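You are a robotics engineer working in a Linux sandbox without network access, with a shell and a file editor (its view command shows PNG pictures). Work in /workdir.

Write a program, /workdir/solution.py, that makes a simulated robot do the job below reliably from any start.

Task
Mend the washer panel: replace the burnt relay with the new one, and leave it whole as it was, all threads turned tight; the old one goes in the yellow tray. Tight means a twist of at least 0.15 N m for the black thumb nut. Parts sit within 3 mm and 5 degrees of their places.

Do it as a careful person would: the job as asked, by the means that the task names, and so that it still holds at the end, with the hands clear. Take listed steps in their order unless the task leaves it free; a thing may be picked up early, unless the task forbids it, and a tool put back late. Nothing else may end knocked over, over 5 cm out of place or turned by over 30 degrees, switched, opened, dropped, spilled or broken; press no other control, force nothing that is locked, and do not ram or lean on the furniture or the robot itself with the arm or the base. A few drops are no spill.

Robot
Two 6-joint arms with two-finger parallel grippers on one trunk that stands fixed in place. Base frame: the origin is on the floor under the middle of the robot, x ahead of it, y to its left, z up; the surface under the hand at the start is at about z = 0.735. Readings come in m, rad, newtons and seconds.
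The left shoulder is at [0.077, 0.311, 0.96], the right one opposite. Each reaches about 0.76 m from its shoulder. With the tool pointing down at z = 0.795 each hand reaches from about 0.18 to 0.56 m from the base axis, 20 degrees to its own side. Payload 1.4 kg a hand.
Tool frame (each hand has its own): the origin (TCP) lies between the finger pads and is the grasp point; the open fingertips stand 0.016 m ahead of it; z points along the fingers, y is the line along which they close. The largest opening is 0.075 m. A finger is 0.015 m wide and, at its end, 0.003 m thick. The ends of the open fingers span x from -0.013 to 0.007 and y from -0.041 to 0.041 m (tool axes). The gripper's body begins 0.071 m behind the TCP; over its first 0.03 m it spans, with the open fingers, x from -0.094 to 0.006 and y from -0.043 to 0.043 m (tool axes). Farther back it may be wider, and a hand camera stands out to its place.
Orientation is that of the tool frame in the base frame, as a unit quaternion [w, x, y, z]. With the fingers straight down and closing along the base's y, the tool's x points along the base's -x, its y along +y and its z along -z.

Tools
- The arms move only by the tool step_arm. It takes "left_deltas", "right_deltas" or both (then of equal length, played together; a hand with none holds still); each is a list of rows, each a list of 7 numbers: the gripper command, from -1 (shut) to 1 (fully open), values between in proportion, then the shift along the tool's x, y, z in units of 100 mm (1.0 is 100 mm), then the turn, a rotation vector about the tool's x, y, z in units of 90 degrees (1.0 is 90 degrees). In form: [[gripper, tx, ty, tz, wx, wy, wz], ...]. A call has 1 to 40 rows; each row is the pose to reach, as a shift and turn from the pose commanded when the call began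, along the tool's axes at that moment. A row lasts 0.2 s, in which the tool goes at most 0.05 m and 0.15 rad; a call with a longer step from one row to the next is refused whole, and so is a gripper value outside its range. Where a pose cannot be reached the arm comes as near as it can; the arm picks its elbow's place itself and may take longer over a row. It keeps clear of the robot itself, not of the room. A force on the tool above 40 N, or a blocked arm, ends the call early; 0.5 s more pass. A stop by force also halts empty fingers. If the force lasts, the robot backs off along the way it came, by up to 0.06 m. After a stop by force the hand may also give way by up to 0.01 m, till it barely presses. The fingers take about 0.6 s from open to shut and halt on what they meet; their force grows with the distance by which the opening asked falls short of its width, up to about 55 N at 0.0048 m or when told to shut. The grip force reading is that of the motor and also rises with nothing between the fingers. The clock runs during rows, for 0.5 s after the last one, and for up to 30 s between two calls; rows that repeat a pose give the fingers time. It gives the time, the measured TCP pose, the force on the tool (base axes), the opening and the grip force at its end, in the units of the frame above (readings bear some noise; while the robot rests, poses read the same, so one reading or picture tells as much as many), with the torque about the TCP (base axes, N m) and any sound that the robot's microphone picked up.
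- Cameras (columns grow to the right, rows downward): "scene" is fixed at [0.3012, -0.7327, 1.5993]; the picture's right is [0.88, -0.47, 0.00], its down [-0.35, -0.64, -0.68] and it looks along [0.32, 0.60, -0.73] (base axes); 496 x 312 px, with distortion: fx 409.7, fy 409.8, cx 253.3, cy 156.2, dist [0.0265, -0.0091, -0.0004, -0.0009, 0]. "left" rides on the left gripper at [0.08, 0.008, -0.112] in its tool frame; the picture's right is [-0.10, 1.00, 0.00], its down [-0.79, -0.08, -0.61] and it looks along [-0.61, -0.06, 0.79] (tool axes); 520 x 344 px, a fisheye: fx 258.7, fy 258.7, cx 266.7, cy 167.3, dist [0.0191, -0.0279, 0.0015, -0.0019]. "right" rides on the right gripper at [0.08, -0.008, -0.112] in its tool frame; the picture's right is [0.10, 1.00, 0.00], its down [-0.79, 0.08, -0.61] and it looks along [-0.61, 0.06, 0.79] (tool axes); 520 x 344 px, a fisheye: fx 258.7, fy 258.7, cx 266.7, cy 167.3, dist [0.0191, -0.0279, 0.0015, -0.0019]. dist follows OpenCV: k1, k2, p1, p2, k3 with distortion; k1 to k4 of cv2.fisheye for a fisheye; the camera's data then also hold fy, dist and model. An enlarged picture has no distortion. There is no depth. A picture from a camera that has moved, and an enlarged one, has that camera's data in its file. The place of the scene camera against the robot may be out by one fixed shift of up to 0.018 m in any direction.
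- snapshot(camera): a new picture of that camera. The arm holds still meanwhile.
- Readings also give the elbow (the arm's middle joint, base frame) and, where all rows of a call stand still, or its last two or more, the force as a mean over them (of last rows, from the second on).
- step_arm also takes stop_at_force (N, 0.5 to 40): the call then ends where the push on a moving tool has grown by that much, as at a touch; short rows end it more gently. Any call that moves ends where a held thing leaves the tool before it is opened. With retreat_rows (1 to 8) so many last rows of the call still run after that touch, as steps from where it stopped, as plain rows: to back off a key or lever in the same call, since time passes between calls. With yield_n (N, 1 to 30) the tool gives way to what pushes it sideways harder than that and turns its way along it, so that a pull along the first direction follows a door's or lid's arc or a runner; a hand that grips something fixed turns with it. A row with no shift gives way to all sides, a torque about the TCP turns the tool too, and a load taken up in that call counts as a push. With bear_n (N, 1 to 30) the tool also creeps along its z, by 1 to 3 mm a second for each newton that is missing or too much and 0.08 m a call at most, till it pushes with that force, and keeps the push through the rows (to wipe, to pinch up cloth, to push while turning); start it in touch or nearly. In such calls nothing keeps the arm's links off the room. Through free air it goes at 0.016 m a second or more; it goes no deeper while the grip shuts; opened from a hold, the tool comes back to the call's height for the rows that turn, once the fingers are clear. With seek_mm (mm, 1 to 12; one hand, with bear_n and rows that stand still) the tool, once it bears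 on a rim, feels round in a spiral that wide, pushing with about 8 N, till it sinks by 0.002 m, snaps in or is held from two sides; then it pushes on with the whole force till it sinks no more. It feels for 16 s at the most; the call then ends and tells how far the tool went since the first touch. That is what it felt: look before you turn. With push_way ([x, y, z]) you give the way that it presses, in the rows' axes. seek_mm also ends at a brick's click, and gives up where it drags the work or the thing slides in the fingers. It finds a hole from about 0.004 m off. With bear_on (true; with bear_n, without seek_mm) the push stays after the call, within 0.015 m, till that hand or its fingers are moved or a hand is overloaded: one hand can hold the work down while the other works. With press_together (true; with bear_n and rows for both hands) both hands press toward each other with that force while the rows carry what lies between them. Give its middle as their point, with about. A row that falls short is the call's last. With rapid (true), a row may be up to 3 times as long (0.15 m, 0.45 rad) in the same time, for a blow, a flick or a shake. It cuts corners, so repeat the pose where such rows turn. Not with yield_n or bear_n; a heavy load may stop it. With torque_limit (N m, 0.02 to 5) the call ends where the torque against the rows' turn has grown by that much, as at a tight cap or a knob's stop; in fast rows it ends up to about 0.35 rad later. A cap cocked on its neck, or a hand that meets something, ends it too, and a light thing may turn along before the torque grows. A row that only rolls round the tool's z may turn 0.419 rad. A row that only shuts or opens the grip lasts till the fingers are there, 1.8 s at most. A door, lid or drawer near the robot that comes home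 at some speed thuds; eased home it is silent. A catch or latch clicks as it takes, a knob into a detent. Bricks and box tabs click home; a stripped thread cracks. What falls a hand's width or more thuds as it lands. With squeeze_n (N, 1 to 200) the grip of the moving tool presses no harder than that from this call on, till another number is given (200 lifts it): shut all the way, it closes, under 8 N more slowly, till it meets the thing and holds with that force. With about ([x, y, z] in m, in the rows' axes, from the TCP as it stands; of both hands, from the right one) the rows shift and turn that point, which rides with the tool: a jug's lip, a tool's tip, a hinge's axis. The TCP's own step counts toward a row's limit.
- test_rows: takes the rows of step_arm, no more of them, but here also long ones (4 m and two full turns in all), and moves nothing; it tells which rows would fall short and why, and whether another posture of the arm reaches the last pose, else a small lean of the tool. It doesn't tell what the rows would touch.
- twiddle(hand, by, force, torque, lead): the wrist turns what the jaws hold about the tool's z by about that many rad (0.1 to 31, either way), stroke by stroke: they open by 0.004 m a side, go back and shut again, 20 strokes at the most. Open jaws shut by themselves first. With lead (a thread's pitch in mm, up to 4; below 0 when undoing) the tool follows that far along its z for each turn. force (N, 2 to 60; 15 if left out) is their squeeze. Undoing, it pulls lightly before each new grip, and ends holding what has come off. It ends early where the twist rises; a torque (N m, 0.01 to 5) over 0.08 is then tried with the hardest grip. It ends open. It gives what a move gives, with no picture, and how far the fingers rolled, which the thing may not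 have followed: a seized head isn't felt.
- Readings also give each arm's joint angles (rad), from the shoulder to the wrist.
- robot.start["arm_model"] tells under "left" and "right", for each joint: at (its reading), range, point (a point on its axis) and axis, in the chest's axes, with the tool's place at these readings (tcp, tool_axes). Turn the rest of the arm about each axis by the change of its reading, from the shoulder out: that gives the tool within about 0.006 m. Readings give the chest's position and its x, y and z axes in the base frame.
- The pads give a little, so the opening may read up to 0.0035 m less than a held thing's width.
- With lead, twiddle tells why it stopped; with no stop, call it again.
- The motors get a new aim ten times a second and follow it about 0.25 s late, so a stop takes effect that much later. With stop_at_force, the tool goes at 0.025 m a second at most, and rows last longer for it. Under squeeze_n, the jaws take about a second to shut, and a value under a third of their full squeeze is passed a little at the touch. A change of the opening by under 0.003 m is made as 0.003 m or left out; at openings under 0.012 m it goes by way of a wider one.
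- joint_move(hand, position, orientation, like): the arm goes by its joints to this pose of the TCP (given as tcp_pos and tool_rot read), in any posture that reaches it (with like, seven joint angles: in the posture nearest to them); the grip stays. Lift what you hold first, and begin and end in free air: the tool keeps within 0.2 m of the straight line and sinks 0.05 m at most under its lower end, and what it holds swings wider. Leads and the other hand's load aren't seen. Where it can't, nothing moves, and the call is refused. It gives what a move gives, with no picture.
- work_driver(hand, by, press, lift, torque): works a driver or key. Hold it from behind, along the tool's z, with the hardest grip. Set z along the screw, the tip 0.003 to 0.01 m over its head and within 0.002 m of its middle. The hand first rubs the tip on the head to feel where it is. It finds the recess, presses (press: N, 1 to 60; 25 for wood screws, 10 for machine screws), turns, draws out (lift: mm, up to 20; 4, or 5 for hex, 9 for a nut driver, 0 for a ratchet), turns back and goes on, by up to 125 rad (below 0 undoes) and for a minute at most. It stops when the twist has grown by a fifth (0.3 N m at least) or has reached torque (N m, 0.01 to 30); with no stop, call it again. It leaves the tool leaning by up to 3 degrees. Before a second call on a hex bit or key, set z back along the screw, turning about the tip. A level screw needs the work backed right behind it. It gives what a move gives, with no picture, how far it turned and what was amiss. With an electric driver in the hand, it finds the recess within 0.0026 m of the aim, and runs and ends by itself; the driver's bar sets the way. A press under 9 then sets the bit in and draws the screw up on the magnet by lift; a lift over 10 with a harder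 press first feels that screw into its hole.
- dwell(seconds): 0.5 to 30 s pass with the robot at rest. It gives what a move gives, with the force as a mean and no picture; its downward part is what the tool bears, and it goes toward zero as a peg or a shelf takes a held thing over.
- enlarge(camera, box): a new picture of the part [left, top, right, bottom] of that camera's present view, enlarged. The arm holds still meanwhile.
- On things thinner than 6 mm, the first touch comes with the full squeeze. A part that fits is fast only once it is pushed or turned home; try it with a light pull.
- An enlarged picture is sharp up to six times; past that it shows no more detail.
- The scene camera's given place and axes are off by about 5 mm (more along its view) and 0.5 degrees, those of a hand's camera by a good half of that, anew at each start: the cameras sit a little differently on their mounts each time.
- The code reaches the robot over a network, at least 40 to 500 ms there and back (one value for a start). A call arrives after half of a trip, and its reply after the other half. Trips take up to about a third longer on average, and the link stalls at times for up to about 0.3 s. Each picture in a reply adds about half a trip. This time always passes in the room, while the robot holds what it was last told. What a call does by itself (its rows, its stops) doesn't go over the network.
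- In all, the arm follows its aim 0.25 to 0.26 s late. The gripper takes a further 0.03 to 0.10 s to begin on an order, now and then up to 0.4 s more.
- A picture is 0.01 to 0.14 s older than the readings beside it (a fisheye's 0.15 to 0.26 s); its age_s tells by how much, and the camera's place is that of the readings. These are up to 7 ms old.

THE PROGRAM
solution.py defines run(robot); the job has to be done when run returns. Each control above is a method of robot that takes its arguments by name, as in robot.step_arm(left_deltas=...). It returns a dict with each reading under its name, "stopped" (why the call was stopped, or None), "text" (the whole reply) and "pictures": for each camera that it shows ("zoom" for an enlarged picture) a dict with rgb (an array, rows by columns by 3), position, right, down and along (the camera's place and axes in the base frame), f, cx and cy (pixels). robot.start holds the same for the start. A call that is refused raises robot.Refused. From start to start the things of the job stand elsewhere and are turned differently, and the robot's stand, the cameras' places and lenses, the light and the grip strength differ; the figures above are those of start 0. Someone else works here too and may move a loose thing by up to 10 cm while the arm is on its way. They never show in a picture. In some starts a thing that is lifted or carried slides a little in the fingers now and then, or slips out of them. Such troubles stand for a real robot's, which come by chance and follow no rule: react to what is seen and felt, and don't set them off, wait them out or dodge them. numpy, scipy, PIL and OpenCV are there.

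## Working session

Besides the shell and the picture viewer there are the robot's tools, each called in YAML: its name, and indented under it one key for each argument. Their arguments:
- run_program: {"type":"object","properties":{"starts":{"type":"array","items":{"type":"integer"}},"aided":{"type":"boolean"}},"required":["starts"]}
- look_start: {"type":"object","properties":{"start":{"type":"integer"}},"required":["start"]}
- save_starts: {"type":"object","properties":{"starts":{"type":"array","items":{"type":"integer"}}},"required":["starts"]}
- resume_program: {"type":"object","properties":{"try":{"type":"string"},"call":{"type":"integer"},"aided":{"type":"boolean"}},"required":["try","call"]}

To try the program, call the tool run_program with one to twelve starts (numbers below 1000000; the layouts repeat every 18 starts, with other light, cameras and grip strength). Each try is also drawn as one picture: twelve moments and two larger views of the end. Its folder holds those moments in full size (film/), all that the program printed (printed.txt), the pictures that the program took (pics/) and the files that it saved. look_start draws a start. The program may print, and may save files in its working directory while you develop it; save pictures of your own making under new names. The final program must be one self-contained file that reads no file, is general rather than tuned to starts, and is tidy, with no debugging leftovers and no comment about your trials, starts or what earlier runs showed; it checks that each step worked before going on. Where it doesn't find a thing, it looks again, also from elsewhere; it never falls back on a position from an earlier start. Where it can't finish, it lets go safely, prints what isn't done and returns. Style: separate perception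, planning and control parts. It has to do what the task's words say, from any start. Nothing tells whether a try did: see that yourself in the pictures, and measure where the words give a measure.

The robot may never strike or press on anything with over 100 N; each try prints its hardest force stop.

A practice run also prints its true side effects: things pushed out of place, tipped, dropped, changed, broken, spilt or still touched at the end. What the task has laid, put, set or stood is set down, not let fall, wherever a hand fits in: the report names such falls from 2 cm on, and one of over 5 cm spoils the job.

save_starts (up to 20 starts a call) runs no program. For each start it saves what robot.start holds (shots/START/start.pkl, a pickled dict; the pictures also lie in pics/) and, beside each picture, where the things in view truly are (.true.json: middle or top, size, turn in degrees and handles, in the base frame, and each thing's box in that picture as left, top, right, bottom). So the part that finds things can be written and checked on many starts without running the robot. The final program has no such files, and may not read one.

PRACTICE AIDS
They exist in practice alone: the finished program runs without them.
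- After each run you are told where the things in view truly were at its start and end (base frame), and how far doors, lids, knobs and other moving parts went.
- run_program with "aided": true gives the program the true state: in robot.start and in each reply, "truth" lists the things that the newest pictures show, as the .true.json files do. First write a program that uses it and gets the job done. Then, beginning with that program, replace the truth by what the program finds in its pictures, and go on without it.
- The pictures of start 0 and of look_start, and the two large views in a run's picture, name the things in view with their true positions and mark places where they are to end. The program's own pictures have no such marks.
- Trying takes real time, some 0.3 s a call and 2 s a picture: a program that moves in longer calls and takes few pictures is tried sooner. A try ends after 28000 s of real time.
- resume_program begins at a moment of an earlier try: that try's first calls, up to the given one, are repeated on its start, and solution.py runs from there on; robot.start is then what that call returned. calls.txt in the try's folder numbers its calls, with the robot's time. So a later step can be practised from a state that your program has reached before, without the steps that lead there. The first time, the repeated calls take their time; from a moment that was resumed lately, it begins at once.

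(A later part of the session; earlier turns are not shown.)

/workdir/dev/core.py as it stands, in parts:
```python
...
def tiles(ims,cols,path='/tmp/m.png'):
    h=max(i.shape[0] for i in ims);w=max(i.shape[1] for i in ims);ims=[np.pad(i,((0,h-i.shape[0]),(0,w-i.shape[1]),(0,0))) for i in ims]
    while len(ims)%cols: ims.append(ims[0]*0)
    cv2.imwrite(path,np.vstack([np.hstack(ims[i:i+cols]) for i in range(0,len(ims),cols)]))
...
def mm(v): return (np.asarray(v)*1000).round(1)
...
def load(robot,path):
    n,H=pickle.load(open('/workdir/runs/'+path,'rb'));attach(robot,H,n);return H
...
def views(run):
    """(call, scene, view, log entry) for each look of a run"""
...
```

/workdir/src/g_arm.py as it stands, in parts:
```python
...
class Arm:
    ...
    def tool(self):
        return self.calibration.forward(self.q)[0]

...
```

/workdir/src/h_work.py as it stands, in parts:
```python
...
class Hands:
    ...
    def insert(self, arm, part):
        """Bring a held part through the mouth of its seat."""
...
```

```bash
cd /workdir; cat src/h_work.py
```

```text
# ======================================================================================
# Control: skills
# ======================================================================================

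HELD = np.array([3 * MM, 0.5 * MM, 2 * MM, 0.01, 0.02, 0.01])      # how a part may lie in the fingers
PULLS = [*[(force, 0.078) for force in (6, 10, 13, 16, 18, 20, 22, 24)],           # N, and m of give
         (26, 0.095), (29, 0.11), (32, 0.125)]
HOLDING_FORCE = 14               # N
NUT_OPENING = 0.042
WRIST_STIFFNESS = 8.3            # N m at the nut for each rad that the wrist's roll trails its command
FIRM_TWIST = 0.29                # N m


class Hands:
    """What the two hands can do with the parts."""

    def __init__(self, robot):
        self.left, self.right = Arm(robot, 'left'), Arm(robot, 'right')
        self.left.partner, self.right.partner = self.right, self.left
        self.scene = Scene([self.left, self.right])
        self.resting = []

    def held_by(self, arm):
        return next((part for part in self.scene.parts if part.hand is arm), None)

    # ---- getting about

    def travel(self, arm, target, alone=True):
        """Go up, across and down, no higher than what stands on the way asks for."""
        if alone:
            self.rest(arm.partner)
        if arm in self.resting:
            self.resting.remove(arm)
        part = self.held_by(arm)
        lowest = TIP if part is None else part.pose[:3, 3]
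        start, end = carry(arm.tool, lowest), carry(target, lowest)
        radius = 0.045 if part is None else 0.025 + part.size[1] / 2 * (part.size[1] > FULL_OPENING) + 0.015
        height = safe_height(start, end, radius, BOARD + self.scene.solids([part])) + 0.02
        if np.linalg.norm((end - start)[:2]) < 0.012 and np.linalg.norm(gap(target, arm.tool)[3:]) < 0.2:
            height = 0.0
        path = arm.lift(height - start[2], 0.015) if start[2] < height - 3 * MM else []
        above = shifted(target, UP * (height - end[2])) if end[2] < height - 3 * MM else target
        try:
            path += arm.line(above, 0.03, path[-1] if path else None)
        except Trouble:
            path += arm.arc(above, path[-1] if path else arm.q)
        if not arm.follow(path if above is target else path + arm.line(target, 0.015, path[-1])):
            raise Trouble(f'the {arm.side} hand was stopped on its way')

    def rest(self, arm):
        if arm not in self.resting:
            place = carry(arm.calibration.foot(), arm.chain.points[0] * [0, 1.1, 0] + [0.3, 0, 0])
            self.travel(arm, aimed([place[0], place[1], 0.17], 0, 10 * DEG), alone=False)
            self.resting.append(arm)

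    @staticmethod
    def descend(arm, target, clearance):
        """Line up over a target and go straight down; False if it is too far off or the fingers land on something."""
        above = shifted(target, UP * clearance)
        if not arm.is_at(target, 0.012, np.inf) or np.linalg.norm(gap(target, arm.tool)[3:]) > 0.2:
            return False
        if not arm.is_at(target, 3 * MM, np.inf):
            arm.glide(above)
            arm.trim(above, TIP, 3 * MM, 5 * MM, tries=2)
        arm.glide(target)
        arm.trim(target, TIP, 1.2 * MM, tries=4)
        if arm.is_at(target):
            return True
        arm.relax()
        arm.rise(clearance + 0.015)
        return False

    # ---- finding

    def survey(self):
        """Find the board with each hand's camera."""
        for arm in (self.left, self.right):
            for x, y in ((0, 0.08), (0, 0), (0.06, 0.08), (-0.06, 0.08), (0, 0.2), (0, -0.08)):
                place = np.array([x, arm.outward * y, 0.02])
                target = lookout(arm, place)
                if target is not None:
                    self.travel(arm, target)
                    self.scene.mount_camera(arm)
                    if self.scene.find_board(arm, place):
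                        break
            else:
                raise Trouble('the panel was not found')

    def find(self, arm, part, place, radius=0.13):
        """Look for a part about a place, then round about it and with the other hand."""
        ring = [(0, 0), (-0.1, 0), (0.08, 0), (0, 0.14), (0, -0.14), (-0.12, 0.14), (-0.12, -0.14), (-0.2, 0)]
        for looker, (dx, dy) in itertools.product((arm, arm.partner), ring):
            aim = np.array([place[0] + dx, place[1] + dy, 0.01])
            target = lookout(looker, aim, 0.15)
            if target is not None:
                self.travel(looker, target)
                if self.scene.spot(part, self.scene.look(looker, aim, (165,)), aim, radius):
                    return
        raise Trouble(f'the {part.name} was not found')

    def sight(self, arm, part):
        """Look closely at a part below the hand; the view if the part is there."""
        scene, centre = self.scene, part.pose[:3, 3] + UP * part.size[2] / 2
        view = scene.look(arm, centre, (150, 70) if part.fitted and part is not scene.fascia else (165,))
        return (view.placed if part.fitted else scene.spot(part, view, centre, 0.03)) and view

    def offset(self, arm, part):
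        """How far a part on the panel is seen to be from its seat, as a nudge."""
        for _ in range(3):
            view = self.sight(arm, part)
            offset = self.scene.offset(part, view) if view else None
            if offset is not None:
                return offset
            arm.glide(shifted(arm.tool, [0.006, 0, 0.012]))
        return None

    # ---- taking and setting down

    def reach_for(self, arm, part, goals, yaws=None):
        """Bring the open fingers round a part; the grip, or None if none leads to a goal."""
        for _ in range(6):
            obstacles = BOARD + self.scene.solids([part])
            grip = plan_grip(arm, part, goals(), yaws, obstacles)
            if grip is None:
                return None
            before, top = part.pose, part.size[2] - part.hold
            arm.width = grip.opening
            self.travel(arm, shifted(before @ grip.tool, UP * (top + 0.028)))
            if self.sight(arm, part):
                if self.descend(arm, part.pose @ grip.tool, top + 0.014):
                    return grip
            elif not part.fitted:
                self.find(arm, part, before[:3, 3])
        raise Trouble(f'the {part.name} could not be approached')

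    def close(self, arm, part, grip):
        """Shut the fingers on a part; True if they hold it."""
        arm.set_width(0, part.squeeze)
        if not grip.width - 0.0045 < arm.opening < grip.width + 0.003:
            arm.set_width(grip.opening)
            arm.rise(0.03)
            return False
        seen, meant = inverse(arm.tool) @ part.pose, inverse(grip.tool)
        part.pose = pose(rotation(gap(seen, meant)[3:] * [0, 1, 0]) @ meant[:3, :3], seen[:3, 3] * [1, 0, 1])
        part.hand, arm.load = arm, arm.opening
        return True

    def take(self, arms, part, goals, yaws=None, holds=None):
        """Take a part with the first of some hands that can bring it to a goal; that hand, or None.

        A push fit needs the other hand to hold the panel down at one of some places.
        """
        for arm in arms:
            for _ in range(4):
                grip = self.reach_for(arm, part, goals, yaws(arm) if yaws else None)
                if grip is None:
                    break
                if self.pull_off(arm, part, grip, holds) if part.fast else self.close(arm, part, grip):
                    return arm
                if part.fitted and not part.fast and self.offset(arm, part) is None:
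                    self.scene.lose(part)
            else:
                raise Trouble(f'the {part.name} could not be taken')
        return None

    def lift_out(self, arm, part):
        """Draw a held part straight up out of its seat. If the panel is seen to come along, put it back."""
        start = arm.q
        for extra in (0.004, 0.012, 0.02):
            if part.where()[2, 3] < part.clear - 4 * MM:
                arm.rise(part.clear - part.where()[2, 3] + extra, 0.005)
        part.fitted = False
        placed = part is self.scene.fascia or any(self.check_hold(arm, part).placed for _ in range(2))
        if not placed or part.where()[2, 3] < part.mouth + 3 * MM:
            arm.follow([arm.q + (start - arm.q) * s for s in eased(8)], free=False)
            part.fitted = True
            self.let_go(arm, part, self.scene.seat(part))
            raise Trouble(f'the {part.name} does not come out')

    def let_go(self, arm, part, T=None):
        """Open the fingers and draw them off; the part is left upright, or at T."""
        here = part.where()
        arm.relax()
        arm.set_width(min(FULL_OPENING, arm.opening + 0.016))
        part.hand = None
        part.pose = upright(here[:3, 3], yaw_of(here)) if T is None else T
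        arm.rise(part.size[2] - part.hold + 0.018)

    def set_down(self, arm, part, goals):
        """Stand a held part at the first of some poses where nothing is in the way."""
        def within_reach(goal):
            return all(arm.reaches(shifted(goal @ inverse(part.pose), rise)) for rise in (0, HEAD_ROOM))

        for goal in itertools.islice(filter(within_reach, goals), 3):
            target = goal @ inverse(part.pose)
            self.travel(arm, shifted(target, UP * 0.012))
            if not arm.is_at(target, 0.02, 0.03):
                raise Trouble(f'something holds the {part.name} back')
            path = arm.line(shifted(target, -UP * 3 * MM), 0.006)
            push = arm.lead(path)[-1] + arm.bearing(path[-1], -2.5 * UP, TIP)
            arm.play([*arm.lead(path), push, push, push])
            if part.where()[2, 3] < goal[2, 3] + 0.008:
                here = part.where()
                return self.let_go(arm, part, upright([here[0, 3], here[1, 3], goal[2, 3]], yaw_of(here)))
        raise Trouble(f'no place to set the {part.name} down')

    def recover(self):
        """After a mishap, take note of what has slipped and draw both hands off the panel."""
        for arm in (self.left, self.right):
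            part = self.held_by(arm)
            if arm.emptied():
                part.pose, part.hand, arm.load = part.where(), None, None
                if np.linalg.norm(gap(part.pose, self.scene.seat(part))[:2]) < 6 * MM:
                    part.pose, part.fitted = self.scene.seat(part), True
                else:
                    self.scene.lose(part)
            arm.relax()
            if part is not None and part.hand and part.fast:
                self.let_go(arm, part, self.scene.seat(part))
            elif arm not in self.resting:
                if arm.load is None and arm.opening > 0.01:
                    arm.set_width(min(FULL_OPENING, arm.opening + 0.008))
                if arm.tip[2] < 0.08:
                    arm.rise(0.03)

    def give_up(self):
        """Lower what the hands still hold onto whatever lies below, and let go."""
        for part in self.scene.parts:
            if part.hand:
                place = part.where()[:3, 3]
                below = safe_height(place, place, 0.01, BOARD + self.scene.solids([part]))
                part.hand.dip(part.pose[:3, 3], max(place[2] - below, 0) + 3 * MM)
                self.let_go(part.hand, part)

    # ---- pulling off

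    def hold_down(self, helper, places, puller, width):
        """Set the helper's shut fingers on the panel; the height of the place where they stand."""
        target = plan_helper(helper, places, puller, puller.q, width)
        helper.width = 0.0
        self.travel(helper, shifted(target, [0, 0.04 * helper.outward, 0.04]), alone=False)
        helper.glide(shifted(target, UP * 0.014))
        self.scene.look(helper, carry(target, TIP), (150,))
        helper.trim(shifted(target, UP * 0.008), TIP, 2 * MM, 3 * MM, 3)
        helper.glide(shifted(target, -UP * 3 * MM), 0.005, free=False)
        return carry(target, TIP)[2]

    def press(self, helper, height):
        """Press as hard as the robot allows. The links bend, so the fingers seem to sink in a little."""
        helper.relax()
        q = helper.q
        push = helper.bearing(q, plan_force(helper, q, TIP, -MOST_FORCE), TIP)
        if not any(helper.ramp(q + helper.sag + share * push, 12) for share in (1, 0.9, 0.8)) \
                or helper.force[2] < HOLDING_FORCE or not -0.016 < helper.tip[2] - height < 0.004:
            raise Trouble('the panel is not held down')

    def release_hold(self, helper):
        helper.relax()
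        helper.rise(0.02)
        helper.glide(shifted(helper.tool, [-0.01, 0.05 * helper.outward, 0.02]), 0.02)

    def pull(self, arm, height):
        """Pull harder and harder till the held part pops off."""
        q, last, arm.heard = arm.q, arm.tip[2], ''
        for force, give in PULLS:
            if arm.partner.force[2] < HOLDING_FORCE:
                arm.relax()
                self.press(arm.partner, height)
            arm.play([q + arm.sag + arm.bearing(q, plan_force(arm, q, TIP, force, give), TIP)] * 2)
            if arm.heard or arm.tip[2] > last + 5 * MM:
                break
            last = max(last, arm.tip[2])
        arm.settle()
        if not arm.heard_of('pop'):
            arm.ramp(q + arm.sag, 10)
        arm.relax()
        return arm.heard_of('pop')

    def pull_off(self, arm, part, grip, places):
        helper = arm.partner
        height = self.hold_down(helper, places, arm, grip.opening)
        arm.heard = ''
        try:
            self.press(helper, height)
            if self.close(arm, part, grip) and not self.pull(arm, height):
                self.let_go(arm, part, self.scene.seat(part))
        finally:
            part.fast = not arm.heard_of('pop')
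            self.release_hold(helper)
        return part.hand is arm

    # ---- fitting

    def check_hold(self, arm, part):
        """Look at the seat and at how the part lies in the fingers."""
        scene = self.scene
        view = scene.look(arm, part.where()[:3, 3], (150,) if part is scene.fascia else (150, 60))
        scene.refit(part, view, HELD)
        return view

    def watch(self, arm, part):
        """The fascia hides the housing from the hand that holds it, so the other hand looks."""
        watcher, side = arm.partner, arm.partner.outward
        if watcher in self.resting:
            self.travel(watcher, aimed([-0.075, 0.175 * side, 0.11], -0.35 * side, 15 * DEG), alone=False)
        view = self.scene.look(watcher, np.array([0, 0.06 * side, 0.035]), (130,))
        if view.placed:
            self.scene.refit(part, view, [1 * MM, 3 * MM, 1 * MM, 0.01, 0.003, 0.003])

    def look_over(self, arm, part):
        return self.watch(arm, part) if part is self.scene.fascia else self.check_hold(arm, part)

    def line_up(self, arm, part, goal):
        """Hold a part just over its seat, from where the shoulder will dip it into the mouth."""
        def target(lowest, highest):
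            way, over = arm.swing(part.pose[:3, 3]), np.clip(part.where()[2, 3] - part.mouth, lowest, highest)
            return shifted(at_height(goal(), part.mouth), way / way[2] * over) @ inverse(part.pose)

        self.check_hold(arm, part)
        if part is self.scene.fascia:
            self.watch(arm, part)
        arm.glide(target(4 * MM, 4 * MM), 0.006)
        self.look_over(arm, part)
        for _ in range(3):
            if arm.trim(target(2.5 * MM, 5 * MM), part.pose[:3, 3], 0.5 * MM, tries=4, spin=min(0.025, MM / part.size[1])):
                break

    def lower(self, arm, part, goal):
        """Let a part down into its seat, wriggling where it catches; True if it went in."""
        point, stalls, before = part.pose[:3, 3], 0, np.inf
        if part.where()[2, 3] > part.mouth:
            arm.dip(point, part.where()[2, 3] - part.mouth + 3 * MM)
        while part.where()[2, 3] > part.depth:
            stalls = stalls + 1 if before - part.where()[2, 3] < 1 * MM else 0
            if stalls > 6:
                return False
            before = part.where()[2, 3]
            path = arm.line(at_height(goal, max(before - 0.007, part.depth - 0.003)) @ inverse(part.pose), 0.004)
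            commands = list(arm.lead(path))
            if stalls:
                middle = np.r_[path[-1][0], commands[-1][1:3], path[-1][3:]]
                commands = [middle + arm.bearing(path[-1], (0.6 + 0.45 * stalls) * size * level(k * 0.9) - 1.5 * UP, point)
                            for k, size in enumerate([0.5, 1, 1, 1, 1, 1, 1, 1, 0.5, 0])]
            arm.play(commands + commands[-1:])
        return True

    def push_home(self, arm, part):
        """Push harder and harder till the part snaps in."""
        q, point = arm.q, part.pose[:3, 3]
        for wanted in range(6, 37, 3):
            if arm.heard_of('snap', 'click'):
                break
            arm.play([q + arm.sag + arm.bearing(q, plan_force(arm, q, point, -wanted), point)] * 2)
        arm.relax()
        return arm.heard_of('snap', 'click')

    def insert(self, arm, part):
        """Bring a held part through the mouth of its seat."""
        scene = self.scene
        self.travel(arm, at_height(scene.seat(part), part.clear) @ inverse(part.pose))
        for dx, dy in ((0, 0), (0, 0), (1, 0), (-1, 0), (0, 1), (0, -1)):
            def goal():
                return shifted(scene.seat(part), np.array([dx, dy, 0]) * 1.2 * MM)

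            self.line_up(arm, part, goal)
            arm.heard = ''
            for _ in range(3):
                if self.lower(arm, part, goal()):
                    self.look_over(arm, part)
                    if part.where()[2, 3] < part.depth + 0.7 * MM:
                        return
                else:
                    break
            arm.relax()
            arm.glide(at_height(goal(), part.mouth + 0.01) @ inverse(part.pose), free=False)
        raise Trouble(f'the {part.name} does not go into its seat')

    # ---- turning nuts

    def straddle(self, arm, nut, way):
        """Bring the open fingers round a nut on its stud; the joint path of a stroke, and its angle."""
        def centre():
            return self.scene.seat(nut)[:3, 3] + UP * nut.hold

        arm.width = NUT_OPENING
        for _ in range(4):
            T, swing = plan_stroke(arm, centre())
            self.travel(arm, shifted(upright(centre(), -way * swing) @ T, UP * 0.033))
            if self.sight(arm, nut) and self.descend(arm, upright(centre(), -way * swing) @ T, 0.024):
                path = [arm.q]
                for s in np.r_[0, eased(10)]:
                    path.append(arm.joints_for(upright(centre(), way * swing * (2 * s - 1)) @ T, path[-1]))
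                return np.array(path[1:]), 2 * swing
        raise Trouble(f'the {nut.name} could not be approached')

    def spin(self, arm, nut, turns, squeeze):
        """Turn a nut stroke by stroke, undoing it for turns above 0. The squeeze sets where the fingers slip."""
        path, angle = self.straddle(arm, nut, np.sign(turns))
        go, back, correction = arm.lead(path[1:], path[0]), arm.lead(path[-2::-1], path[-1]), np.zeros(6)
        for _ in range(int(np.ceil(abs(turns) * 2 * np.pi / angle))):
            done = arm.play([arm.command, *go, go[-1], go[-1], *(back + np.outer(eased(len(back)), correction))],
                            [0] * (len(go) + 2) + [NUT_OPENING] * (len(back) + 1), rapid=True, squeeze_n=squeeze)
            if not done or not arm.is_at(arm.calibration.forward(path[0])[0], 8 * MM, 7 * MM):
                raise Trouble(f'the fingers have strayed from the {nut.name}')
            correction += 0.5 * (path[0] - arm.q)

    def tighten(self, arm, nut):
        """With the fingers round a nut, twist it firmly; True if it stood the twist without turning on."""
        arm.relax()
        arm.set_width(0, 48)
        q, T, centre, twist = arm.q, arm.tool, self.scene.seat(nut)[:3, 3], 0.0
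        for angle in np.arange(0.03, 0.2, 0.015) if abs(arm.opening - nut.size[0]) < 0.005 else ():
            command = arm.lead([arm.joints_for(swivelled(T, centre, -angle))], q)[0]
            arm.play([command] * 3)
            twist = max(twist, (abs(command[5] - arm.q[5]) - arm.friction[5]) * WRIST_STIFFNESS)
            if twist > FIRM_TWIST:
                break
        arm.relax()
        arm.set_width(NUT_OPENING)
        if arm.heard_of('crack'):
            raise Trouble(f'the thread of the {nut.name} has stripped')
        return twist > 0.7 * FIRM_TWIST
```

```bash
cd /workdir; cat src/i_job.py; cat dev/job.py; cat dev/core.py
```

```text
# ======================================================================================
# The job
# ======================================================================================

TURNS, THREAD = 6, 6 * MM          # of a nut, from tight to free
PARKING = {'knob': (-0.125, -0.06), 'right nut': (-0.125, -0.15), 'left nut': (-0.125, 0.15), 'fascia': (-0.205, 0),
           'hood': (-0.125, 0.085), 'burnt relay': (-0.125, 0.01), 'new relay': (-0.125, 0.21)}
HOLDS = {'knob': [(6, 16, 45), (6, 28, 45)],              # where the second hand holds the panel down, in mm
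         'burnt relay': [(8, -3, 38.7)], 'new relay': [(8, -3, 38.7)]}
ATTEMPTS = 4


class Job:
    def __init__(self, robot):
        self.robot, self.hands = robot, Hands(robot)
        self.scene, self.left, self.right = self.hands.scene, self.hands.left, self.hands.right

    def steps(self):
        scene = self.scene
        return [('find the panel and the parts', self.survey),
                ('pull the knob off', self.remove, scene.knob),
                ('undo the right nut', self.undo, scene.right_nut),
                ('undo the left nut', self.undo, scene.left_nut),
                ('lift the fascia off', self.remove, scene.fascia),
                ('lift the hood off', self.remove, scene.hood),
                ('pull the burnt relay out', self.remove, scene.old_relay),
                ('put the burnt relay in the tray', self.scrap, scene.old_relay),
                ('plug the new relay in', self.fit, scene.new_relay),
                ('put the hood back', self.fit, scene.hood),
                ('put the fascia back', self.fit, scene.fascia),
                ('do the left nut up', self.fasten, scene.left_nut),
                ('do the right nut up', self.fasten, scene.right_nut),
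                ('push the knob on', self.fit, scene.knob),
                ('draw the hands back', self.withdraw)]

    # ---- who takes what, and how

    def arms_for(self, part):
        """The hands that may handle a part, the one on its side of the panel first."""
        y = carry(inverse(self.left.calibration.foot()), self.scene.seat(part)[:3, 3])[1] \
            if part is self.scene.fascia else part.home[1, 3]
        return [self.left, self.right] if y > 0 else [self.right, self.left]

    def yaws_for(self, part):
        """The hand's yaws against a part with which the fingers have room at its seat."""
        def yaws(arm):
            if part is self.scene.fascia:
                return [90 * DEG if arm is self.right else -90 * DEG]
            return [0.0] if part.period else None

        return yaws

    def parking(self, part, yaws=(0,)):
        return free_spots(part, PARKING[part.name], yaws, BOARD + self.scene.solids([part]))

    # ---- the steps

    def survey(self):
        self.hands.survey()
        self.hands.find(self.right, self.scene.tray, np.array([0, -0.255, 0]))
        self.hands.find(self.left, self.scene.new_relay, np.array([-0.03, 0.25, 0]))

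    def remove(self, part):
        """Take a part off the panel and stand it on the mat."""
        hands = self.hands
        holds = [carry(self.scene.housing.pose, np.array(place) * MM) for place in HOLDS.get(part.name, ())]
        arm = hands.take(self.arms_for(part), part, lambda: self.parking(part), self.yaws_for(part), holds)
        if arm is None:
            raise Trouble(f'the {part.name} is out of reach')
        if part.fitted:
            hands.lift_out(arm, part)
        hands.set_down(arm, part, self.parking(part))

    def undo(self, nut):
        """Turn a nut till it is seen to have risen by its thread's length, and take it off."""
        hands, arm, risen = self.hands, self.arms_for(nut)[0], THREAD
        for turns in (TURNS + 1, 4) if nut.fitted else ():
            hands.spin(arm, nut, turns, 45)
            nut.pose = shifted(self.scene.seat(nut), UP * THREAD)
            arm.rise(0.025)
            offset = hands.offset(arm, nut)
            risen = THREAD if offset is None else offset[2]
            if risen > 0.8 * THREAD:
                break
        if risen < 0.6 * THREAD:
            raise Trouble(f'the {nut.name} does not come undone')
        self.remove(nut)

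    def scrap(self, relay):
        """Stand the burnt relay in the tray."""
        hands, scene, tray = self.hands, self.scene, self.scene.tray

        def goals():
            place = carry(tray.pose, UP * 3 * MM)
            return [upright(place, yaw_of(relay.where()) + turn * DEG) for turn in (0, 20, -20, 45, -45)]

        arm = hands.take([self.right, self.left], relay, goals)
        if arm is None:
            raise Trouble('the tray is out of reach')
        for _ in range(4):
            before = tray.pose[:3, 3]
            targets = [at_height(goal, 0.05) @ inverse(relay.pose) for goal in goals()]
            hands.travel(arm, next(filter(arm.reaches, targets), targets[0]))
            if not hands.sight(arm, tray):
                hands.find(arm, tray, before)
            elif np.linalg.norm(tray.pose[:3, 3] - before) < 0.015:
                hands.set_down(arm, relay, goals())
                if hands.sight(arm, relay) and abs(carry(inverse(tray.pose), relay.pose[:3, 3])[:2]).max() < 0.03:
                    return
                break
        raise Trouble('the burnt relay is not in the tray')

    def bring(self, part):
        """Take a part from where it stands and let it down into its seat; the hand that holds it."""
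        hands = self.hands
        for _ in range(3):
            arm = hands.take(self.arms_for(part), part, lambda: [self.scene.seat(part)], self.yaws_for(part))
            if arm is not None:
                part.fitted = False
                hands.insert(arm, part)
                return arm

            def spots():
                return self.parking(part, np.array([0, 25, -25, 50, -50]) * DEG)

            arm = hands.take(self.arms_for(part), part, spots)
            if arm is None:
                break
            hands.set_down(arm, part, spots())
        raise Trouble(f'the {part.name} is out of reach')

    def fit(self, part):
        """Put a part in its place on the panel, and see that it sits there."""
        hands, scene = self.hands, self.scene
        if part.fast:
            self.remove(part)
        arm = self.bring(part)
        if part.name in HOLDS:
            part.fast = hands.push_home(arm, part)
            if not part.fast:
                raise Trouble(f'the {part.name} does not snap in')
        part.fitted = True
        hands.let_go(arm, part, scene.seat(part))
        offset = hands.offset(arm, part)
        if offset is None or abs(offset[2]) > 2.5 * MM or np.linalg.norm(offset[3:5]) > 4 * DEG:
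            raise Trouble(f'the {part.name} is not seen in its seat')

    def fasten(self, nut):
        """Set a nut on its stud and turn it till it is down and tight."""
        hands, arm, turns = self.hands, self.arms_for(nut)[0], TURNS + 0.3
        if not nut.fitted:
            holder = self.bring(nut)
            nut.fitted = True
            hands.let_go(holder, nut, shifted(self.scene.seat(nut), UP * THREAD))
        for _ in range(3):
            hands.spin(arm, nut, -turns, 20)
            tight = hands.tighten(arm, nut)
            nut.pose = self.scene.seat(nut)
            arm.rise(0.025)
            offset = hands.offset(arm, nut)
            if tight and offset is not None and offset[2] < 2.5 * MM:
                return
            if not tight and offset is None:
                self.scene.lose(nut)
                break
            turns = 2 if offset is None else max(1, TURNS * offset[2] / THREAD)
        raise Trouble(f'the {nut.name} is not tight')

    def withdraw(self):
        for arm in (self.left, self.right):
            self.hands.rest(arm)

    # ---- when a step fails

    def empty_hands(self):
        self.hands.recover()
        for part in self.scene.parts:
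            if part.hand:
                part.fitted = False
                self.hands.set_down(part.hand, part, self.parking(part, (0, yaw_of(part.where()))))

    def succeeds(self, action, *arguments):
        try:
            action(*arguments)
        except (Trouble, self.robot.Refused) as trouble:
            print(f'Trouble: {trouble}')
            return False
        return True

    def attempt(self, action, *arguments):
        """Try a step a few times, each time from empty hands."""
        for _ in range(ATTEMPTS):
            if self.succeeds(action, *arguments):
                return True
            if not any(self.succeeds(self.empty_hands) for _ in range(3)):
                break
        return False


def run(robot):
    job = Job(robot)
    steps = job.steps()
    for done, (_, *step) in enumerate(steps):
        if not job.attempt(*step):
            job.succeeds(job.hands.give_up)
            job.succeeds(job.withdraw)
            print('Not done: ' + '; '.join(name for name, *_ in steps[done:]) + '.')
            return
    print('The panel is mended.')
from core import *
import core,traceback
def _off(r,a,k,pre):
    if not pre: print('     offset',a[1].name,None if r[0] is None else mm(r[0]),f's={LASTM[0].share:.2f}',true_pose(a[1].name,a[1].pose[:3,3]))
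core._wrap(Scene,'offset',_off)
def _say(name):
    def post(r,a,k,pre):
        if not pre:
            p=[x for x in a if isinstance(x,Part)];arm=[x for x in a if isinstance(x,Arm)]
            print(f' [{SPY[0].n}] {name}',p[0].name if p else '',r[0] if isinstance(r[0],(bool,np.bool_)) else '',*(['o',arm[0].opening] if arm else []),*(['F',arm[0].force] if name=='press' else []),*([mm(p[0].where()[:3,3]),true_pose(p[0].name,p[0].where()[:3,3])] if p and p[0].pose is not None else []),flush=True)
    core._wrap(Hands,name,post)
for n in('close','pull','lift_out','let_go','lower','push_home','tighten','press','spin'): _say(n)
def succeeds(self,action,*arguments):
    try: action(*arguments)
    except (Trouble,self.robot.Refused) as t:
        print(f'!!! [{SPY[0].n}] Trouble: {t} in',[f.name for f in traceback.extract_tb(t.__traceback__) if f.name!='g'][1:],flush=True)
        TROUBLES.append(t);dump(self.hands,f't{len(TROUBLES)}');save(SPY[0])
        if len(TROUBLES)>=LIMIT[0]: raise SystemExit
        return False
    return True
TROUBLES=[];LIMIT=[7]
Job.succeeds=succeeds
def drive(robot,ck=None,first=0,last=99,pre=None):
    job=Job.__new__(Job);real=sys.stdout;sys.stdout=open('dev.txt','w');end='CRASH';i=-1
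    if ck: H=load(robot,ck)
    else:
        spy=Spy(robot);H=Hands(spy);attach(robot,H,0)
    job.robot=robot;job.hands=H;job.scene,job.left,job.right=H.scene,H.left,H.right
    try:
        if pre: pre(job)
        for i,(name,*step) in list(enumerate(job.steps()))[first:last+1]:
            print('######',i,name,flush=True)
            if not job.attempt(*step): end='FAILED';break
            dump(H,str(i+1))
        else: end='DONE'
    except SystemExit: end='GAVE UP'
    finally:
        save(SPY[0]);print(end);sys.stdout.close();sys.stdout=real;print(end,'step',i,[str(t) for t in TROUBLES])
import glob,pickle,time,sys,os
for _f in sorted(glob.glob('/workdir/src/[a-z]_*.py')):
    exec(compile(open(_f).read(),_f,'exec'))
np.set_printoptions(precision=4,suppress=True,linewidth=170)
class Spy:
    """counts calls and logs replies"""
    def __init__(s,robot,n=0): s._r=robot;s.start=robot.start;s.Refused=robot.Refused;s.n=n;s.log=[];s.arms={}
    def __getattr__(s,k):
        f=getattr(s._r,k)
        def g(**kw):
            r=f(**kw);s.n+=1
            ex={a:b for a,b in r.items() if not (a.startswith(('left_','right_','chest')) or a in('text','pictures','time_s','stopped','truth') or a=='stops so far' or a.startswith('stopped in') or 'joints allow' in a or 'times; it has' in a)}
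            if ex or r['stopped']: print(f'   [{s.n}] {k}:',r['stopped'],ex)
            e=dict(n=s.n,kind=k,kw=kw,r={a:b for a,b in r.items() if a!='text'})
            if k=='enlarge' and kw['camera'] in s.arms:
                a=s.arms[kw['camera']];e.update(q=a.q,qc=a.command,opening=a.opening,mount=a.mount,tool=a.tool if a.calibration else None)
            s.log.append(e)
            return r
        return g
def checkpoint(spy,name,state):
    rs=[(a,a.robot,a.reply) for a in spy.arms.values()]
    for a,_,_ in rs: a.robot=None;a.reply=None
    pickle.dump((spy.n,spy.arms,state),open(f'ck_{name}.pkl','wb'))
    for a,r,p in rs: a.robot=r;a.reply=p
    print(f'== checkpoint {name} at call {spy.n}')
def restore(robot,path):
    n,arms,state=pickle.load(open(path,'rb'))
    spy=Spy(robot,n);spy.arms=arms
    for a in arms.values(): a.robot=spy
    return spy,arms,state
def save(spy): pickle.dump(spy.log,open('log.pkl','wb'))
def truth(robot,name): return [t for t in robot.start['truth'] if t['name']==name]
def tool_at(place,yaw,lean,point=(0,0,0.016)):
    R=rotation(UP*yaw)@rotation([0,-lean,0])@np.diag([-1.,1,-1])
    return pose(R,np.array(place)-R@point)
def draw(pic,infos,scale=2):
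    im=cv2.resize(pic.rgb[...,::-1].astype(np.uint8),None,fx=scale,fy=scale,interpolation=cv2.INTER_CUBIC)
    for o in infos:
        if o['pic'] is not pic: continue
        for uv,d,q in zip(pic.pixels(o['X']),o['d'],o['q']):
            c=(0,255,0) if q>0 and abs(d)<1.3 else (0,0,255) if q>0 else (255,0,255)
            cv2.circle(im,tuple(int(round(((a+.5)*scale-.5)*16)) for a in uv),int(8*scale+4),c,-1,cv2.LINE_AA,4)
    return im
def render(pic,solids,up):
    u,v=np.meshgrid(np.arange(pic.size[0]),np.arange(pic.size[1]))
    _,w,n=cast(solids,pic.rays(np.c_[u.ravel(),v.ravel()]))
    return shade(solids,w,n,up).reshape(*u.shape,3)[...,::-1].astype(np.uint8)
def ortho(pic,board,z,xr,yr,ppm=4,grid=10):
    ys=np.arange(yr[1],yr[0],-1/ppm);xs=np.arange(xr[1],xr[0],-1/ppm)
    Y,X=np.meshgrid(ys,xs)
    uv=pic.pixels(carry(board,np.stack([X,Y,np.full_like(X,z)],-1)/1000)).astype(np.float32)
    im=cv2.remap(np.ascontiguousarray(pic.rgb[...,::-1]).astype(np.uint8),uv[...,0],uv[...,1],cv2.INTER_CUBIC)
    if grid:
        ov=im.copy()
        gy=range(int(np.ceil(yr[0]/grid))*grid,int(yr[1])+1,grid);gx=range(int(np.ceil(xr[0]/grid))*grid,int(xr[1])+1,grid)
        for y in gy: c=int(round((yr[1]-y)*ppm));cv2.line(ov,(c,0),(c,im.shape[0]),(255,0,255),1)
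        for x in gx: c=int(round((xr[1]-x)*ppm));cv2.line(ov,(0,c),(im.shape[1],c),(255,0,255),1)
        im=cv2.addWeighted(im,0.7,ov,0.3,0)
        for y in gy: cv2.putText(im,str(y),(int(round((yr[1]-y)*ppm))+1,10),0,0.35,(0,255,255),1)
        for x in gx: cv2.putText(im,str(x),(0,int(round((xr[1]-x)*ppm))-1),0,0.35,(0,255,255),1)
    return im
def tiles(ims,cols,path='/tmp/m.png'):
    h=max(i.shape[0] for i in ims);w=max(i.shape[1] for i in ims);ims=[np.pad(i,((0,h-i.shape[0]),(0,w-i.shape[1]),(0,0))) for i in ims]
    while len(ims)%cols: ims.append(ims[0]*0)
    cv2.imwrite(path,np.vstack([np.hstack(ims[i:i+cols]) for i in range(0,len(ims),cols)]))
def radial(arm,p):
    d=np.array(p)-carry(arm.calibration.base,arm.chain.points[0]);return np.arctan2(d[1],d[0])
def mm(v): return (np.asarray(v)*1000).round(1)
def tr(reply,name,base):
    return [(mm(carry(base,t['centre'])).tolist(),t['yaw'],t.get('tilt')) for t in reply['truth'] if t['name']==name]
def about(T,c,angle,rise=0):
    return upright(np.array(c)+UP*rise,angle)@pose(None,-np.array(c))@T
def put_down(a,T,push=3):
    a.glide(shifted(T,[0,0,0.004]));q0=a.joints_for(T)
    a.play([a.lead([q0])[0]+a.bearing(q0,-UP*push*s,TIP) for s in(0.3,0.6,1,1)]+[q0])
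def survey(sc,a,poses,aim,half=50):
    for T in poses:
        a.swing(a.joints_for(T));sc.look(a,halves=(150,));a.picture(carry(a.mount@inverse(a.tool),aim),half)
# ---------------- instrumentation
import functools
VERB=[1]
def _wrap(cls,name,post):
    f=getattr(cls,name);static=isinstance(cls.__dict__[name],staticmethod)
    def g(*a,**k):
        st=post(None,a,k,True)
        r=f(*a,**k);post((r,st),a,k,False);return r
    setattr(cls,name,staticmethod(g) if static else g)
SPY=[None]
def _adopt(r,a,k,pre):
    sc,v,m=a
    if pre: return v.arm.tool
    print(f'  [{SPY[0].n if SPY[0] else 0}] look {v.arm.side[0]} n={m.count} s={m.share:.2f}',mm(gap(v.arm.tool,r[1])) if r[0] else 'LOST',mm(m.slides) if r[0] and np.abs(m.slides*np.tile([1,1,.12],len(m.slides)//3)).max()>.0011 else '')
_wrap(Scene,'adopt',_adopt)
def _refit(r,a,k,pre):
    sc,p,v=a[:3]
    if pre: return p.where()
    m=LASTM[0]
    print(f'     refit {p.name} n={m.count} s={m.share:.2f}',mm(gap(p.where(),r[1])),'at',mm(p.where()[:3,3]))
LASTM=[None]
def _measure(r,a,k,pre):
    if not pre:
        LASTM[0]=r[0]
_wrap(Scene,'measure',_measure);_wrap(Scene,'refit',_refit)
TN={'fascia':'white fascia','knob':'programme knob','left nut':'black thumb nut','right nut':'black thumb nut','hood':'amber splash hood','burnt relay':'burnt relay','new relay':'new relay','tray':'yellow tray','housing':'control panel housing'}
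def true_pose(name,near=None):
    for e in SPY[0].log[::-1]:
        T=e['r'].get('truth')
        if T:
            b=[t for t in T if t['name']=='panel kit board'];c=[t for t in T if t['name']==TN[name]]
            if b and c:
                B=inverse(upright([*b[0]['centre'][:2],0.735],(b[0]['yaw']+90)*DEG))
                L=[(mm(carry(B,t['centre'])-UP*t['size'][2]/2).round().tolist(),wrap(t['yaw']+90,360),t.get('tilt')) for t in c]
                return min(L,key=lambda l:np.linalg.norm(np.array(l[0])-mm(near))) if near is not None else L
            return None
def _spot(r,a,k,pre):
    if not pre:
        p=a[1];print(f'     spot {p.name}',r[0],(mm(p.pose[:3,3]),round(yaw_of(p.pose)/DEG)) if r[0] else '','true',true_pose(p.name,a[3]) if SPY[0] else '')
_wrap(Scene,'spot',_spot)
def _mount(r,a,k,pre):
    if pre: return a[0].mount
    print('  mount',a[0].side,r[0],mm(gap(inverse(r[1])@a[0].mount,np.eye(4))))
_wrap(Scene,'mount_camera',_mount)
def _trim(r,a,k,pre):
    if pre: return SPY[0].n,carry(a[1],a[2])-carry(a[0].tool,a[2])
    if SPY[0].n>r[1][0]: print('     trim',r[0],SPY[0].n-r[1][0],mm(r[1][1]),'->',mm(carry(a[1],a[2])-carry(a[0].tool,a[2])),mm(gap(a[1],a[0].tool)[3:]).round())
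_wrap(Arm,'trim',_trim)
TRACE=[0];HH=[None]
def _play(r,a,k,pre):
    if not pre and TRACE[0]:
        arm=a[0];print(f'      [{SPY[0].n}] {arm.side[0]} F',arm.force,'lag',mm(arm.command-arm.q).round(),'o',arm.opening,*[(mm(p.where()[:3,3]).tolist(),true_pose(p.name,p.where()[:3,3])) for p in HH[0].scene.parts if p.hand is arm])
_wrap(Arm,'play',_play)
def traced(cls,name):
    def post(r,a,k,pre): TRACE[0]+=1 if pre else -1
    _wrap(cls,name,post)
def overlay(pic,solids,others,up,scale=1):
    X,n,j,_=outline(pic,solids,others,up,5)
    if not len(X): return draw(pic,[],scale)
    d,q=find_edges(pic,pic.pixels(X),n,j,4)
    return draw(pic,[dict(pic=pic,X=X,d=d,q=q)],scale)
def dump(H,name):
    spy=SPY[0]
    for a in(H.left,H.right): a.robot=None
    pickle.dump((spy.n,H),open(f'ck_{name}.pkl','wb'))
    for a in(H.left,H.right): a.robot=spy
    print(f'== checkpoint {name} call {spy.n} t={max([e["r"].get("time_s",0) for e in spy.log]+[0])}',flush=True)
def attach(robot,H,n):
    spy=SPY[0]=Spy(robot,n);HH[0]=H
    for a in(H.left,H.right): a.robot=spy;spy.arms[a.side]=a
    return spy
def load(robot,path):
    n,H=pickle.load(open('/workdir/runs/'+path,'rb'));attach(robot,H,n);return H
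def _look(r,a,k,pre):
    if not pre and SPY[0]:
        sc,arm=a[0],a[1]
        SPY[0].log[-1]['scene']=dict(n=len(r[0].pictures),aim=a[2],tools={x.side:(x.tool,x.opening,x.mount) for x in sc.arms},parts={p.name:(p.pose,p.hand.side if p.hand else None,p.fitted) for p in sc.parts})
_wrap(Scene,'look',_look)
class Still:
    def __init__(s,side,tool,opening,mount): s.side,s.tool,s.opening,s.mount=side,tool,opening,mount
def views(run):
    """(call, scene, view, log entry) for each look of a run"""
    L=pickle.load(open(f'/workdir/runs/{run}/log.pkl','rb'));out={}
    for i,e in enumerate(L):
        if 'scene' in e:
            d=e['scene'];arms={k:Still(k,*v) for k,v in d['tools'].items()};sc=Scene(list(arms.values()))
            for p in sc.parts: p.pose,h,p.fitted=d['parts'][p.name];p.hand=arms.get(h)
            e['after']=[Picture(x['r']['pictures']['zoom']) for x in itertools.takewhile(lambda x:x['kind']=='enlarge',L[i+1:])]
            out[e['n']]=sc,View(arms[e['kw']['camera']],[Picture(x['r']['pictures']['zoom']) for x in L[i+1-d['n']:i+1]]),e
    return out
def respot(run,n,name,radius=0.03,show=None):
    """replay spot() on a logged look, with the logged close-ups"""
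    V=views(run) if isinstance(run,str) else run
    sc,v,e=V[n];part=[p for p in sc.parts if p.name==name][0];centre=e['scene']['aim']
    floor,gains=sc.floor(centre,part),white_balance(v.pictures[0],sc.backdrop(v),v.up)
    yaws=(0 if part.pose is None else yaw_of(part.pose))+np.arange(-90,90,5)*DEG*(part.period>0)
    out=[]
    for T in sc.candidates(part,v,centre,radius+part.size[1],np.unique(yaws),3,floor,[part]):
        aim=carry(v.board@T,UP*part.size[2]/2)
        pics=[p for p in e['after'] if np.linalg.norm(p.pixels(aim)-260)<120]
        close=View(v.arm,pics[:1] or v.pictures[:1]);m=sc.stand(part,close,T)
        print(n,name,'cand',mm(T[:3,3]),round(yaw_of(T)/DEG),'closeup' if pics else 'wide','->',mm(m.pose[:3,3]),round(yaw_of(m.pose)/DEG),m.count,round(m.share,2),sc.colour_fits(part,close,m.pose,gains),gains.round(2))
        out.append(overlay(close.pictures[0],placed(part.solids,close.board@m.pose),sc.backdrop(close,[part]),v.up))
    return [v.pictures[0].rgb[...,::-1].astype(np.uint8)]+out
```

```bash
cd /workdir; cat /tmp/v.py; cat /tmp/p.py; cat > /tmp/a.py <<'E'
import sys;sys.path.insert(0,'/workdir/dev')
from core import *
V=views('038_start119')
ims=[]
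for n,(sc,v,e) in V.items():
    aim=e['scene']['aim']
    if aim[1]>0.18 and e['after']:
        print(n,v.arm.side,mm(aim),len(e['after']),[int(p.f) for p in e['after']],mm(v.arm.tool[:3,3]))
        ims.append(cv2.resize(e['after'][0].rgb[...,::-1].astype(np.uint8),(300,300),interpolation=cv2.INTER_AREA))
tiles(ims[:20],5)
E
python3 /tmp/a.py | head -70
for s in 11 17; do python3 - <<E
import json,glob
for f in glob.glob('shots/$s/**/*scene*.true.json',recursive=True):
    d=json.load(open(f))
    d=d if isinstance(d,list) else d.get('things',d)
    for t in d:
        if t['name'] in('new relay','panel kit board','yellow tray'): print(t)
E
done
```

```text
import sys;sys.path.insert(0,'/workdir/dev')
from core import *
run=sys.argv[1];V=views(run);ims=[]
for arg in sys.argv[2:]:
    n,name,*k=arg.split(':');sc,v,e=V[int(n)];p=[p for p in sc.parts if p.name==name][0]
    if p.pose is None: p.pose=upright([0,-.255,.009])
    S=placed(p.solids,v.board@p.where())
    ims.append(overlay(v.pictures[int(k[0]) if k else -1],S,sc.backdrop(v,[p]),v.up))
tiles(ims,min(4,len(ims)))
import sys;sys.path.insert(0,'/workdir/dev')
from core import *
import json
class R:
    def __init__(s,st): s.start=st;s.Refused=Exception
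seen=set()
for k in range(18):
    st=pickle.load(open(f'shots/{k}/start.pkl','rb'))
    tj=json.load(open(glob.glob(f'shots/{k}/pics/*scene.true.json')[0]))
    things=tj if isinstance(tj,list) else tj.get('things',tj)
    b=[t for t in things if t['name']=='panel kit board'][0]
    key=tuple(np.round(b['centre'][:2],2))
    B=upright([*b['centre'][:2],0.735],(b['yaw']+90)*DEG)
    job=Job(R(st));sc=job.scene
    for a in (job.left,job.right): a.calibration.base=inverse(B)
    t0=time.time();out=[]
    for nut in(sc.right_nut,sc.left_nut):
        a=job.arms_for(nut)[0];c=nut.pose[:3,3]+UP*nut.hold;T,sw=plan_stroke(a,c)
        out.append(f'{round(sw/DEG)}/{round(np.arccos(-T[2,2])/DEG)}/{min(a.bend(upright(c,x)@T) for x in(-sw,sw)):.2f}')
    for p in(sc.knob,sc.right_nut,sc.left_nut,sc.fascia,sc.hood,sc.old_relay):
        for a in job.arms_for(p):
            g=plan_grip(a,p,job.parking(p),job.yaws_for(p)(a),BOARD+sc.solids([p]))
            if g: break
        out.append(f'{p.name[:5]} {a.side[0]} {round(np.arccos(-g.tool[2,2])/DEG)}/{a.bend(p.pose@g.tool):.2f}'+(f'/{mm(carry(g.tool,TIP))[1]:.0f}' if p is sc.fascia else '') if g else 'NONE')
        p.pose=job.parking(p)[0];p.fitted=False
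    print(k,np.round(b['centre'][:2],3),' | '.join(out),f'{time.time()-t0:.1f}s')
18 left [-30. 250.  10.] 4 [1351, 1185, 1139, 1252] [-42.5 251.1 156.6]
25 left [-130.  250.   10.] 1 [1669] [-158.   256.5  158.9]
258 left [-100.8  292.5    8.5] 1 [1470] [-105.9  295.8   59.6]
262 left [-102.1  294.6    9.3] 4 [1527, 1754, 1682, 1876] [-102.1  289.7   60.6]
269 left [-102.1  294.6   10. ] 4 [1642, 1213, 1778, 982] [-130.3  294.7  157.3]
276 left [-202.1  294.6   10. ] 1 [1869] [-227.8  298.1  157.8]
280 left [-100.9  293.5    8.5] 4 [1525, 1754, 1691, 1879] [-100.7  287.5   61.1]
287 left [-100.9  293.5   10. ] 4 [1637, 1775, 1206, 982] [-127.8  293.4  155.1]
294 left [-101.5  293.8    8.4] 1 [1523] [-105.4  294.3   61.5]
298 left [-101.3  294.     8.8] 4 [1532, 1751, 1688, 1876] [-101.1  290.2   59.5]
315 left [-125.2  210.2    8.5] 1 [1472] [-129.7  211.8   58.9]
319 left [-124.6  209.8    8.1] 4 [1532, 1816, 1879, 1842] [-124.6  213.2   60.4]
326 left [-124.6  209.8   10. ] 2 [1446, 1634] [-151.1  214.1  155.3]
331 left [-124.5  209.6    8.4] 1 [1518] [-128.4  208.7   62.3]
335 left [-125.3  209.7    8.9] 4 [1527, 1816, 1876, 1839] [-126.   213.1   60.8]
342 left [-125.3  209.7   10. ] 4 [1435, 1639, 1369, 1479] [-152.4  213.2  156.9]
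349 left [-225.3  209.7   10. ] 1 [1852] [-249.8  214.   159.3]
353 left [-126.5  208.6    8.4] 4 [1523, 1876, 1842, 1803] [-126.1  212.6   61.8]
360 left [-126.5  208.6   10. ] 4 [1426, 1626, 1393, 1369] [-152.8  212.4  157.1]
367 left [-124.5  209.6    8.4] 1 [1523] [-129.4  207.4   61.6]
371 left [-125.3  210.     8.9] 4 [1527, 1810, 1876, 1839] [-126.   213.6   60.8]
378 left [-125.3  210.    10. ] 2 [1437, 1619] [-151.1  214.3  156.9]
386 left [-124.6  209.9    8.4] 1 [1481] [-131.1  212.3   57.6]
390 left [-124.8  209.9    8.1] 4 [1532, 1816, 1879, 1839] [-124.1  213.9   60.6]
397 left [-124.8  209.9   10. ] 2 [1435, 1634] [-151.7  213.6  155.7]
402 left [-124.5  209.9    8.4] 1 [1514] [-126.9  208.7   61.5]
406 left [-125.4  209.8    9. ] 4 [1530, 1810, 1876, 1842] [-125.6  213.    60.5]
413 left [-125.4  209.8   10. ] 2 [1435, 1639] [-153.5  213.2  156.8]
418 left [-124.5  209.8    8.4] 1 [1530] [-129.8  209.7   60.7]
422 left [-125.4  210.1    9. ] 4 [1569, 1816, 1879, 1839] [-124.8  214.8   63. ]
429 left [-125.4  210.1   10. ] 2 [1444, 1619] [-150.   214.   157.7]
434 left [-124.7  209.8    8.4] 1 [1483] [-127.5  209.2   59.8]
442 left [-125.5  209.8    8.9] 4 [1525, 1876, 1806, 1835] [-125.9  213.    62.1]
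449 left [-125.5  209.8   10. ] 2 [1426, 1626] [-151.7  212.3  156. ]
454 left [-124.7  209.7    8.4] 1 [1483] [-127.2  208.7   59.4]
458 left [-125.4  209.9    8.8] 4 [1527, 1810, 1876, 1842] [-126.3  214.    61.8]
465 left [-125.4  209.9   10. ] 4 [1439, 1629, 1398, 1468] [-151.9  213.9  157.8]
472 left [-124.8  209.7    8.4] 1 [1520] [-127.9  209.7   61. ]
476 left [-125.4  209.7    8.8] 4 [1527, 1813, 1879, 1839] [-124.9  212.9   61.2]
483 left [-125.4  209.7   10. ] 4 [1433, 1634, 1396, 1369] [-151.9  213.6  156.2]
490 left [-225.4  209.7   10. ] 1 [1852] [-249.6  215.2  160.2]
494 left [-126.8  208.2    8.4] 4 [1520, 1810, 1876, 1835] [-126.2  212.3   61.9]
501 left [-126.8  208.2   10. ] 2 [1433, 1639] [-152.8  212.7  155.8]
509 left [-124.5  209.7    8.4] 1 [1479] [-132.2  211.3   59.4]
513 left [-124.8  209.8    8.1] 4 [1536, 1810, 1879, 1845] [-125.6  213.8   60.4]
520 left [-124.8  209.8   10. ] 2 [1446, 1614] [-149.5  214.3  157.6]
525 left [-124.6  209.5    8.4] 1 [1483] [-127.1  210.    59.6]
529 left [-125.4  209.8    8.8] 4 [1525, 1876, 1810, 1839] [-126.   212.7   61.2]
536 left [-125.4  209.8   10. ] 2 [1435, 1634] [-152.3  213.7  155.7]
541 left [-124.5  209.6    8.4] 1 [1534] [-129.3  208.9   60.1]
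545 left [-125.5  209.7    8.9] 4 [1523, 1876, 1806, 1835] [-125.9  212.7   62.5]
552 left [-125.5  209.7   10. ] 4 [1444, 1634, 1414, 1383] [-151.8  214.1  156.2]
559 left [-225.5  209.7   10. ] 1 [1849] [-247.6  214.7  159.7]
563 left [-127.   208.6    8.4] 4 [1523, 1876, 1842, 1810] [-128.1  212.7   61. ]
570 left [-127.   208.6   10. ] 2 [1427, 1626] [-152.4  212.3  157.8]
{'name': 'new relay', 'centre': [0.432, 0.278, 0.743], 'size': [0.021, 0.016, 0.017], 'yaw': -107.0, 'tilt': 90, 'foot_top_z': [0.735, 0.751], 'box': [175, 92, 182, 100]}
{'name': 'panel kit board', 'centre': [0.53, -0.015, 0.743], 'size': [0.67, 0.16, 0.017], 'yaw': -90.0, 'tilt': 0, 'foot_top_z': [0.735, 0.752], 'box': [182, 77, 319, 264]}
{'name': 'yellow tray', 'centre': [0.546, -0.233, 0.755], 'size': [0.1, 0.08, 0.022], 'yaw': -74.0, 'tilt': 0, 'foot_top_z': [0.744, 0.766], 'box': [248, 183, 299, 229]}
{'name': 'new relay', 'centre': [0.367, 0.245, 0.743], 'size': [0.021, 0.016, 0.017], 'yaw': 18.0, 'tilt': 90, 'foot_top_z': [0.735, 0.751], 'box': [163, 103, 173, 113]}
{'name': 'yellow tray', 'centre': [0.48, -0.27, 0.755], 'size': [0.1, 0.08, 0.022], 'yaw': -90.0, 'tilt': 0, 'foot_top_z': [0.744, 0.766], 'box': [306, 185, 356, 234]}
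```

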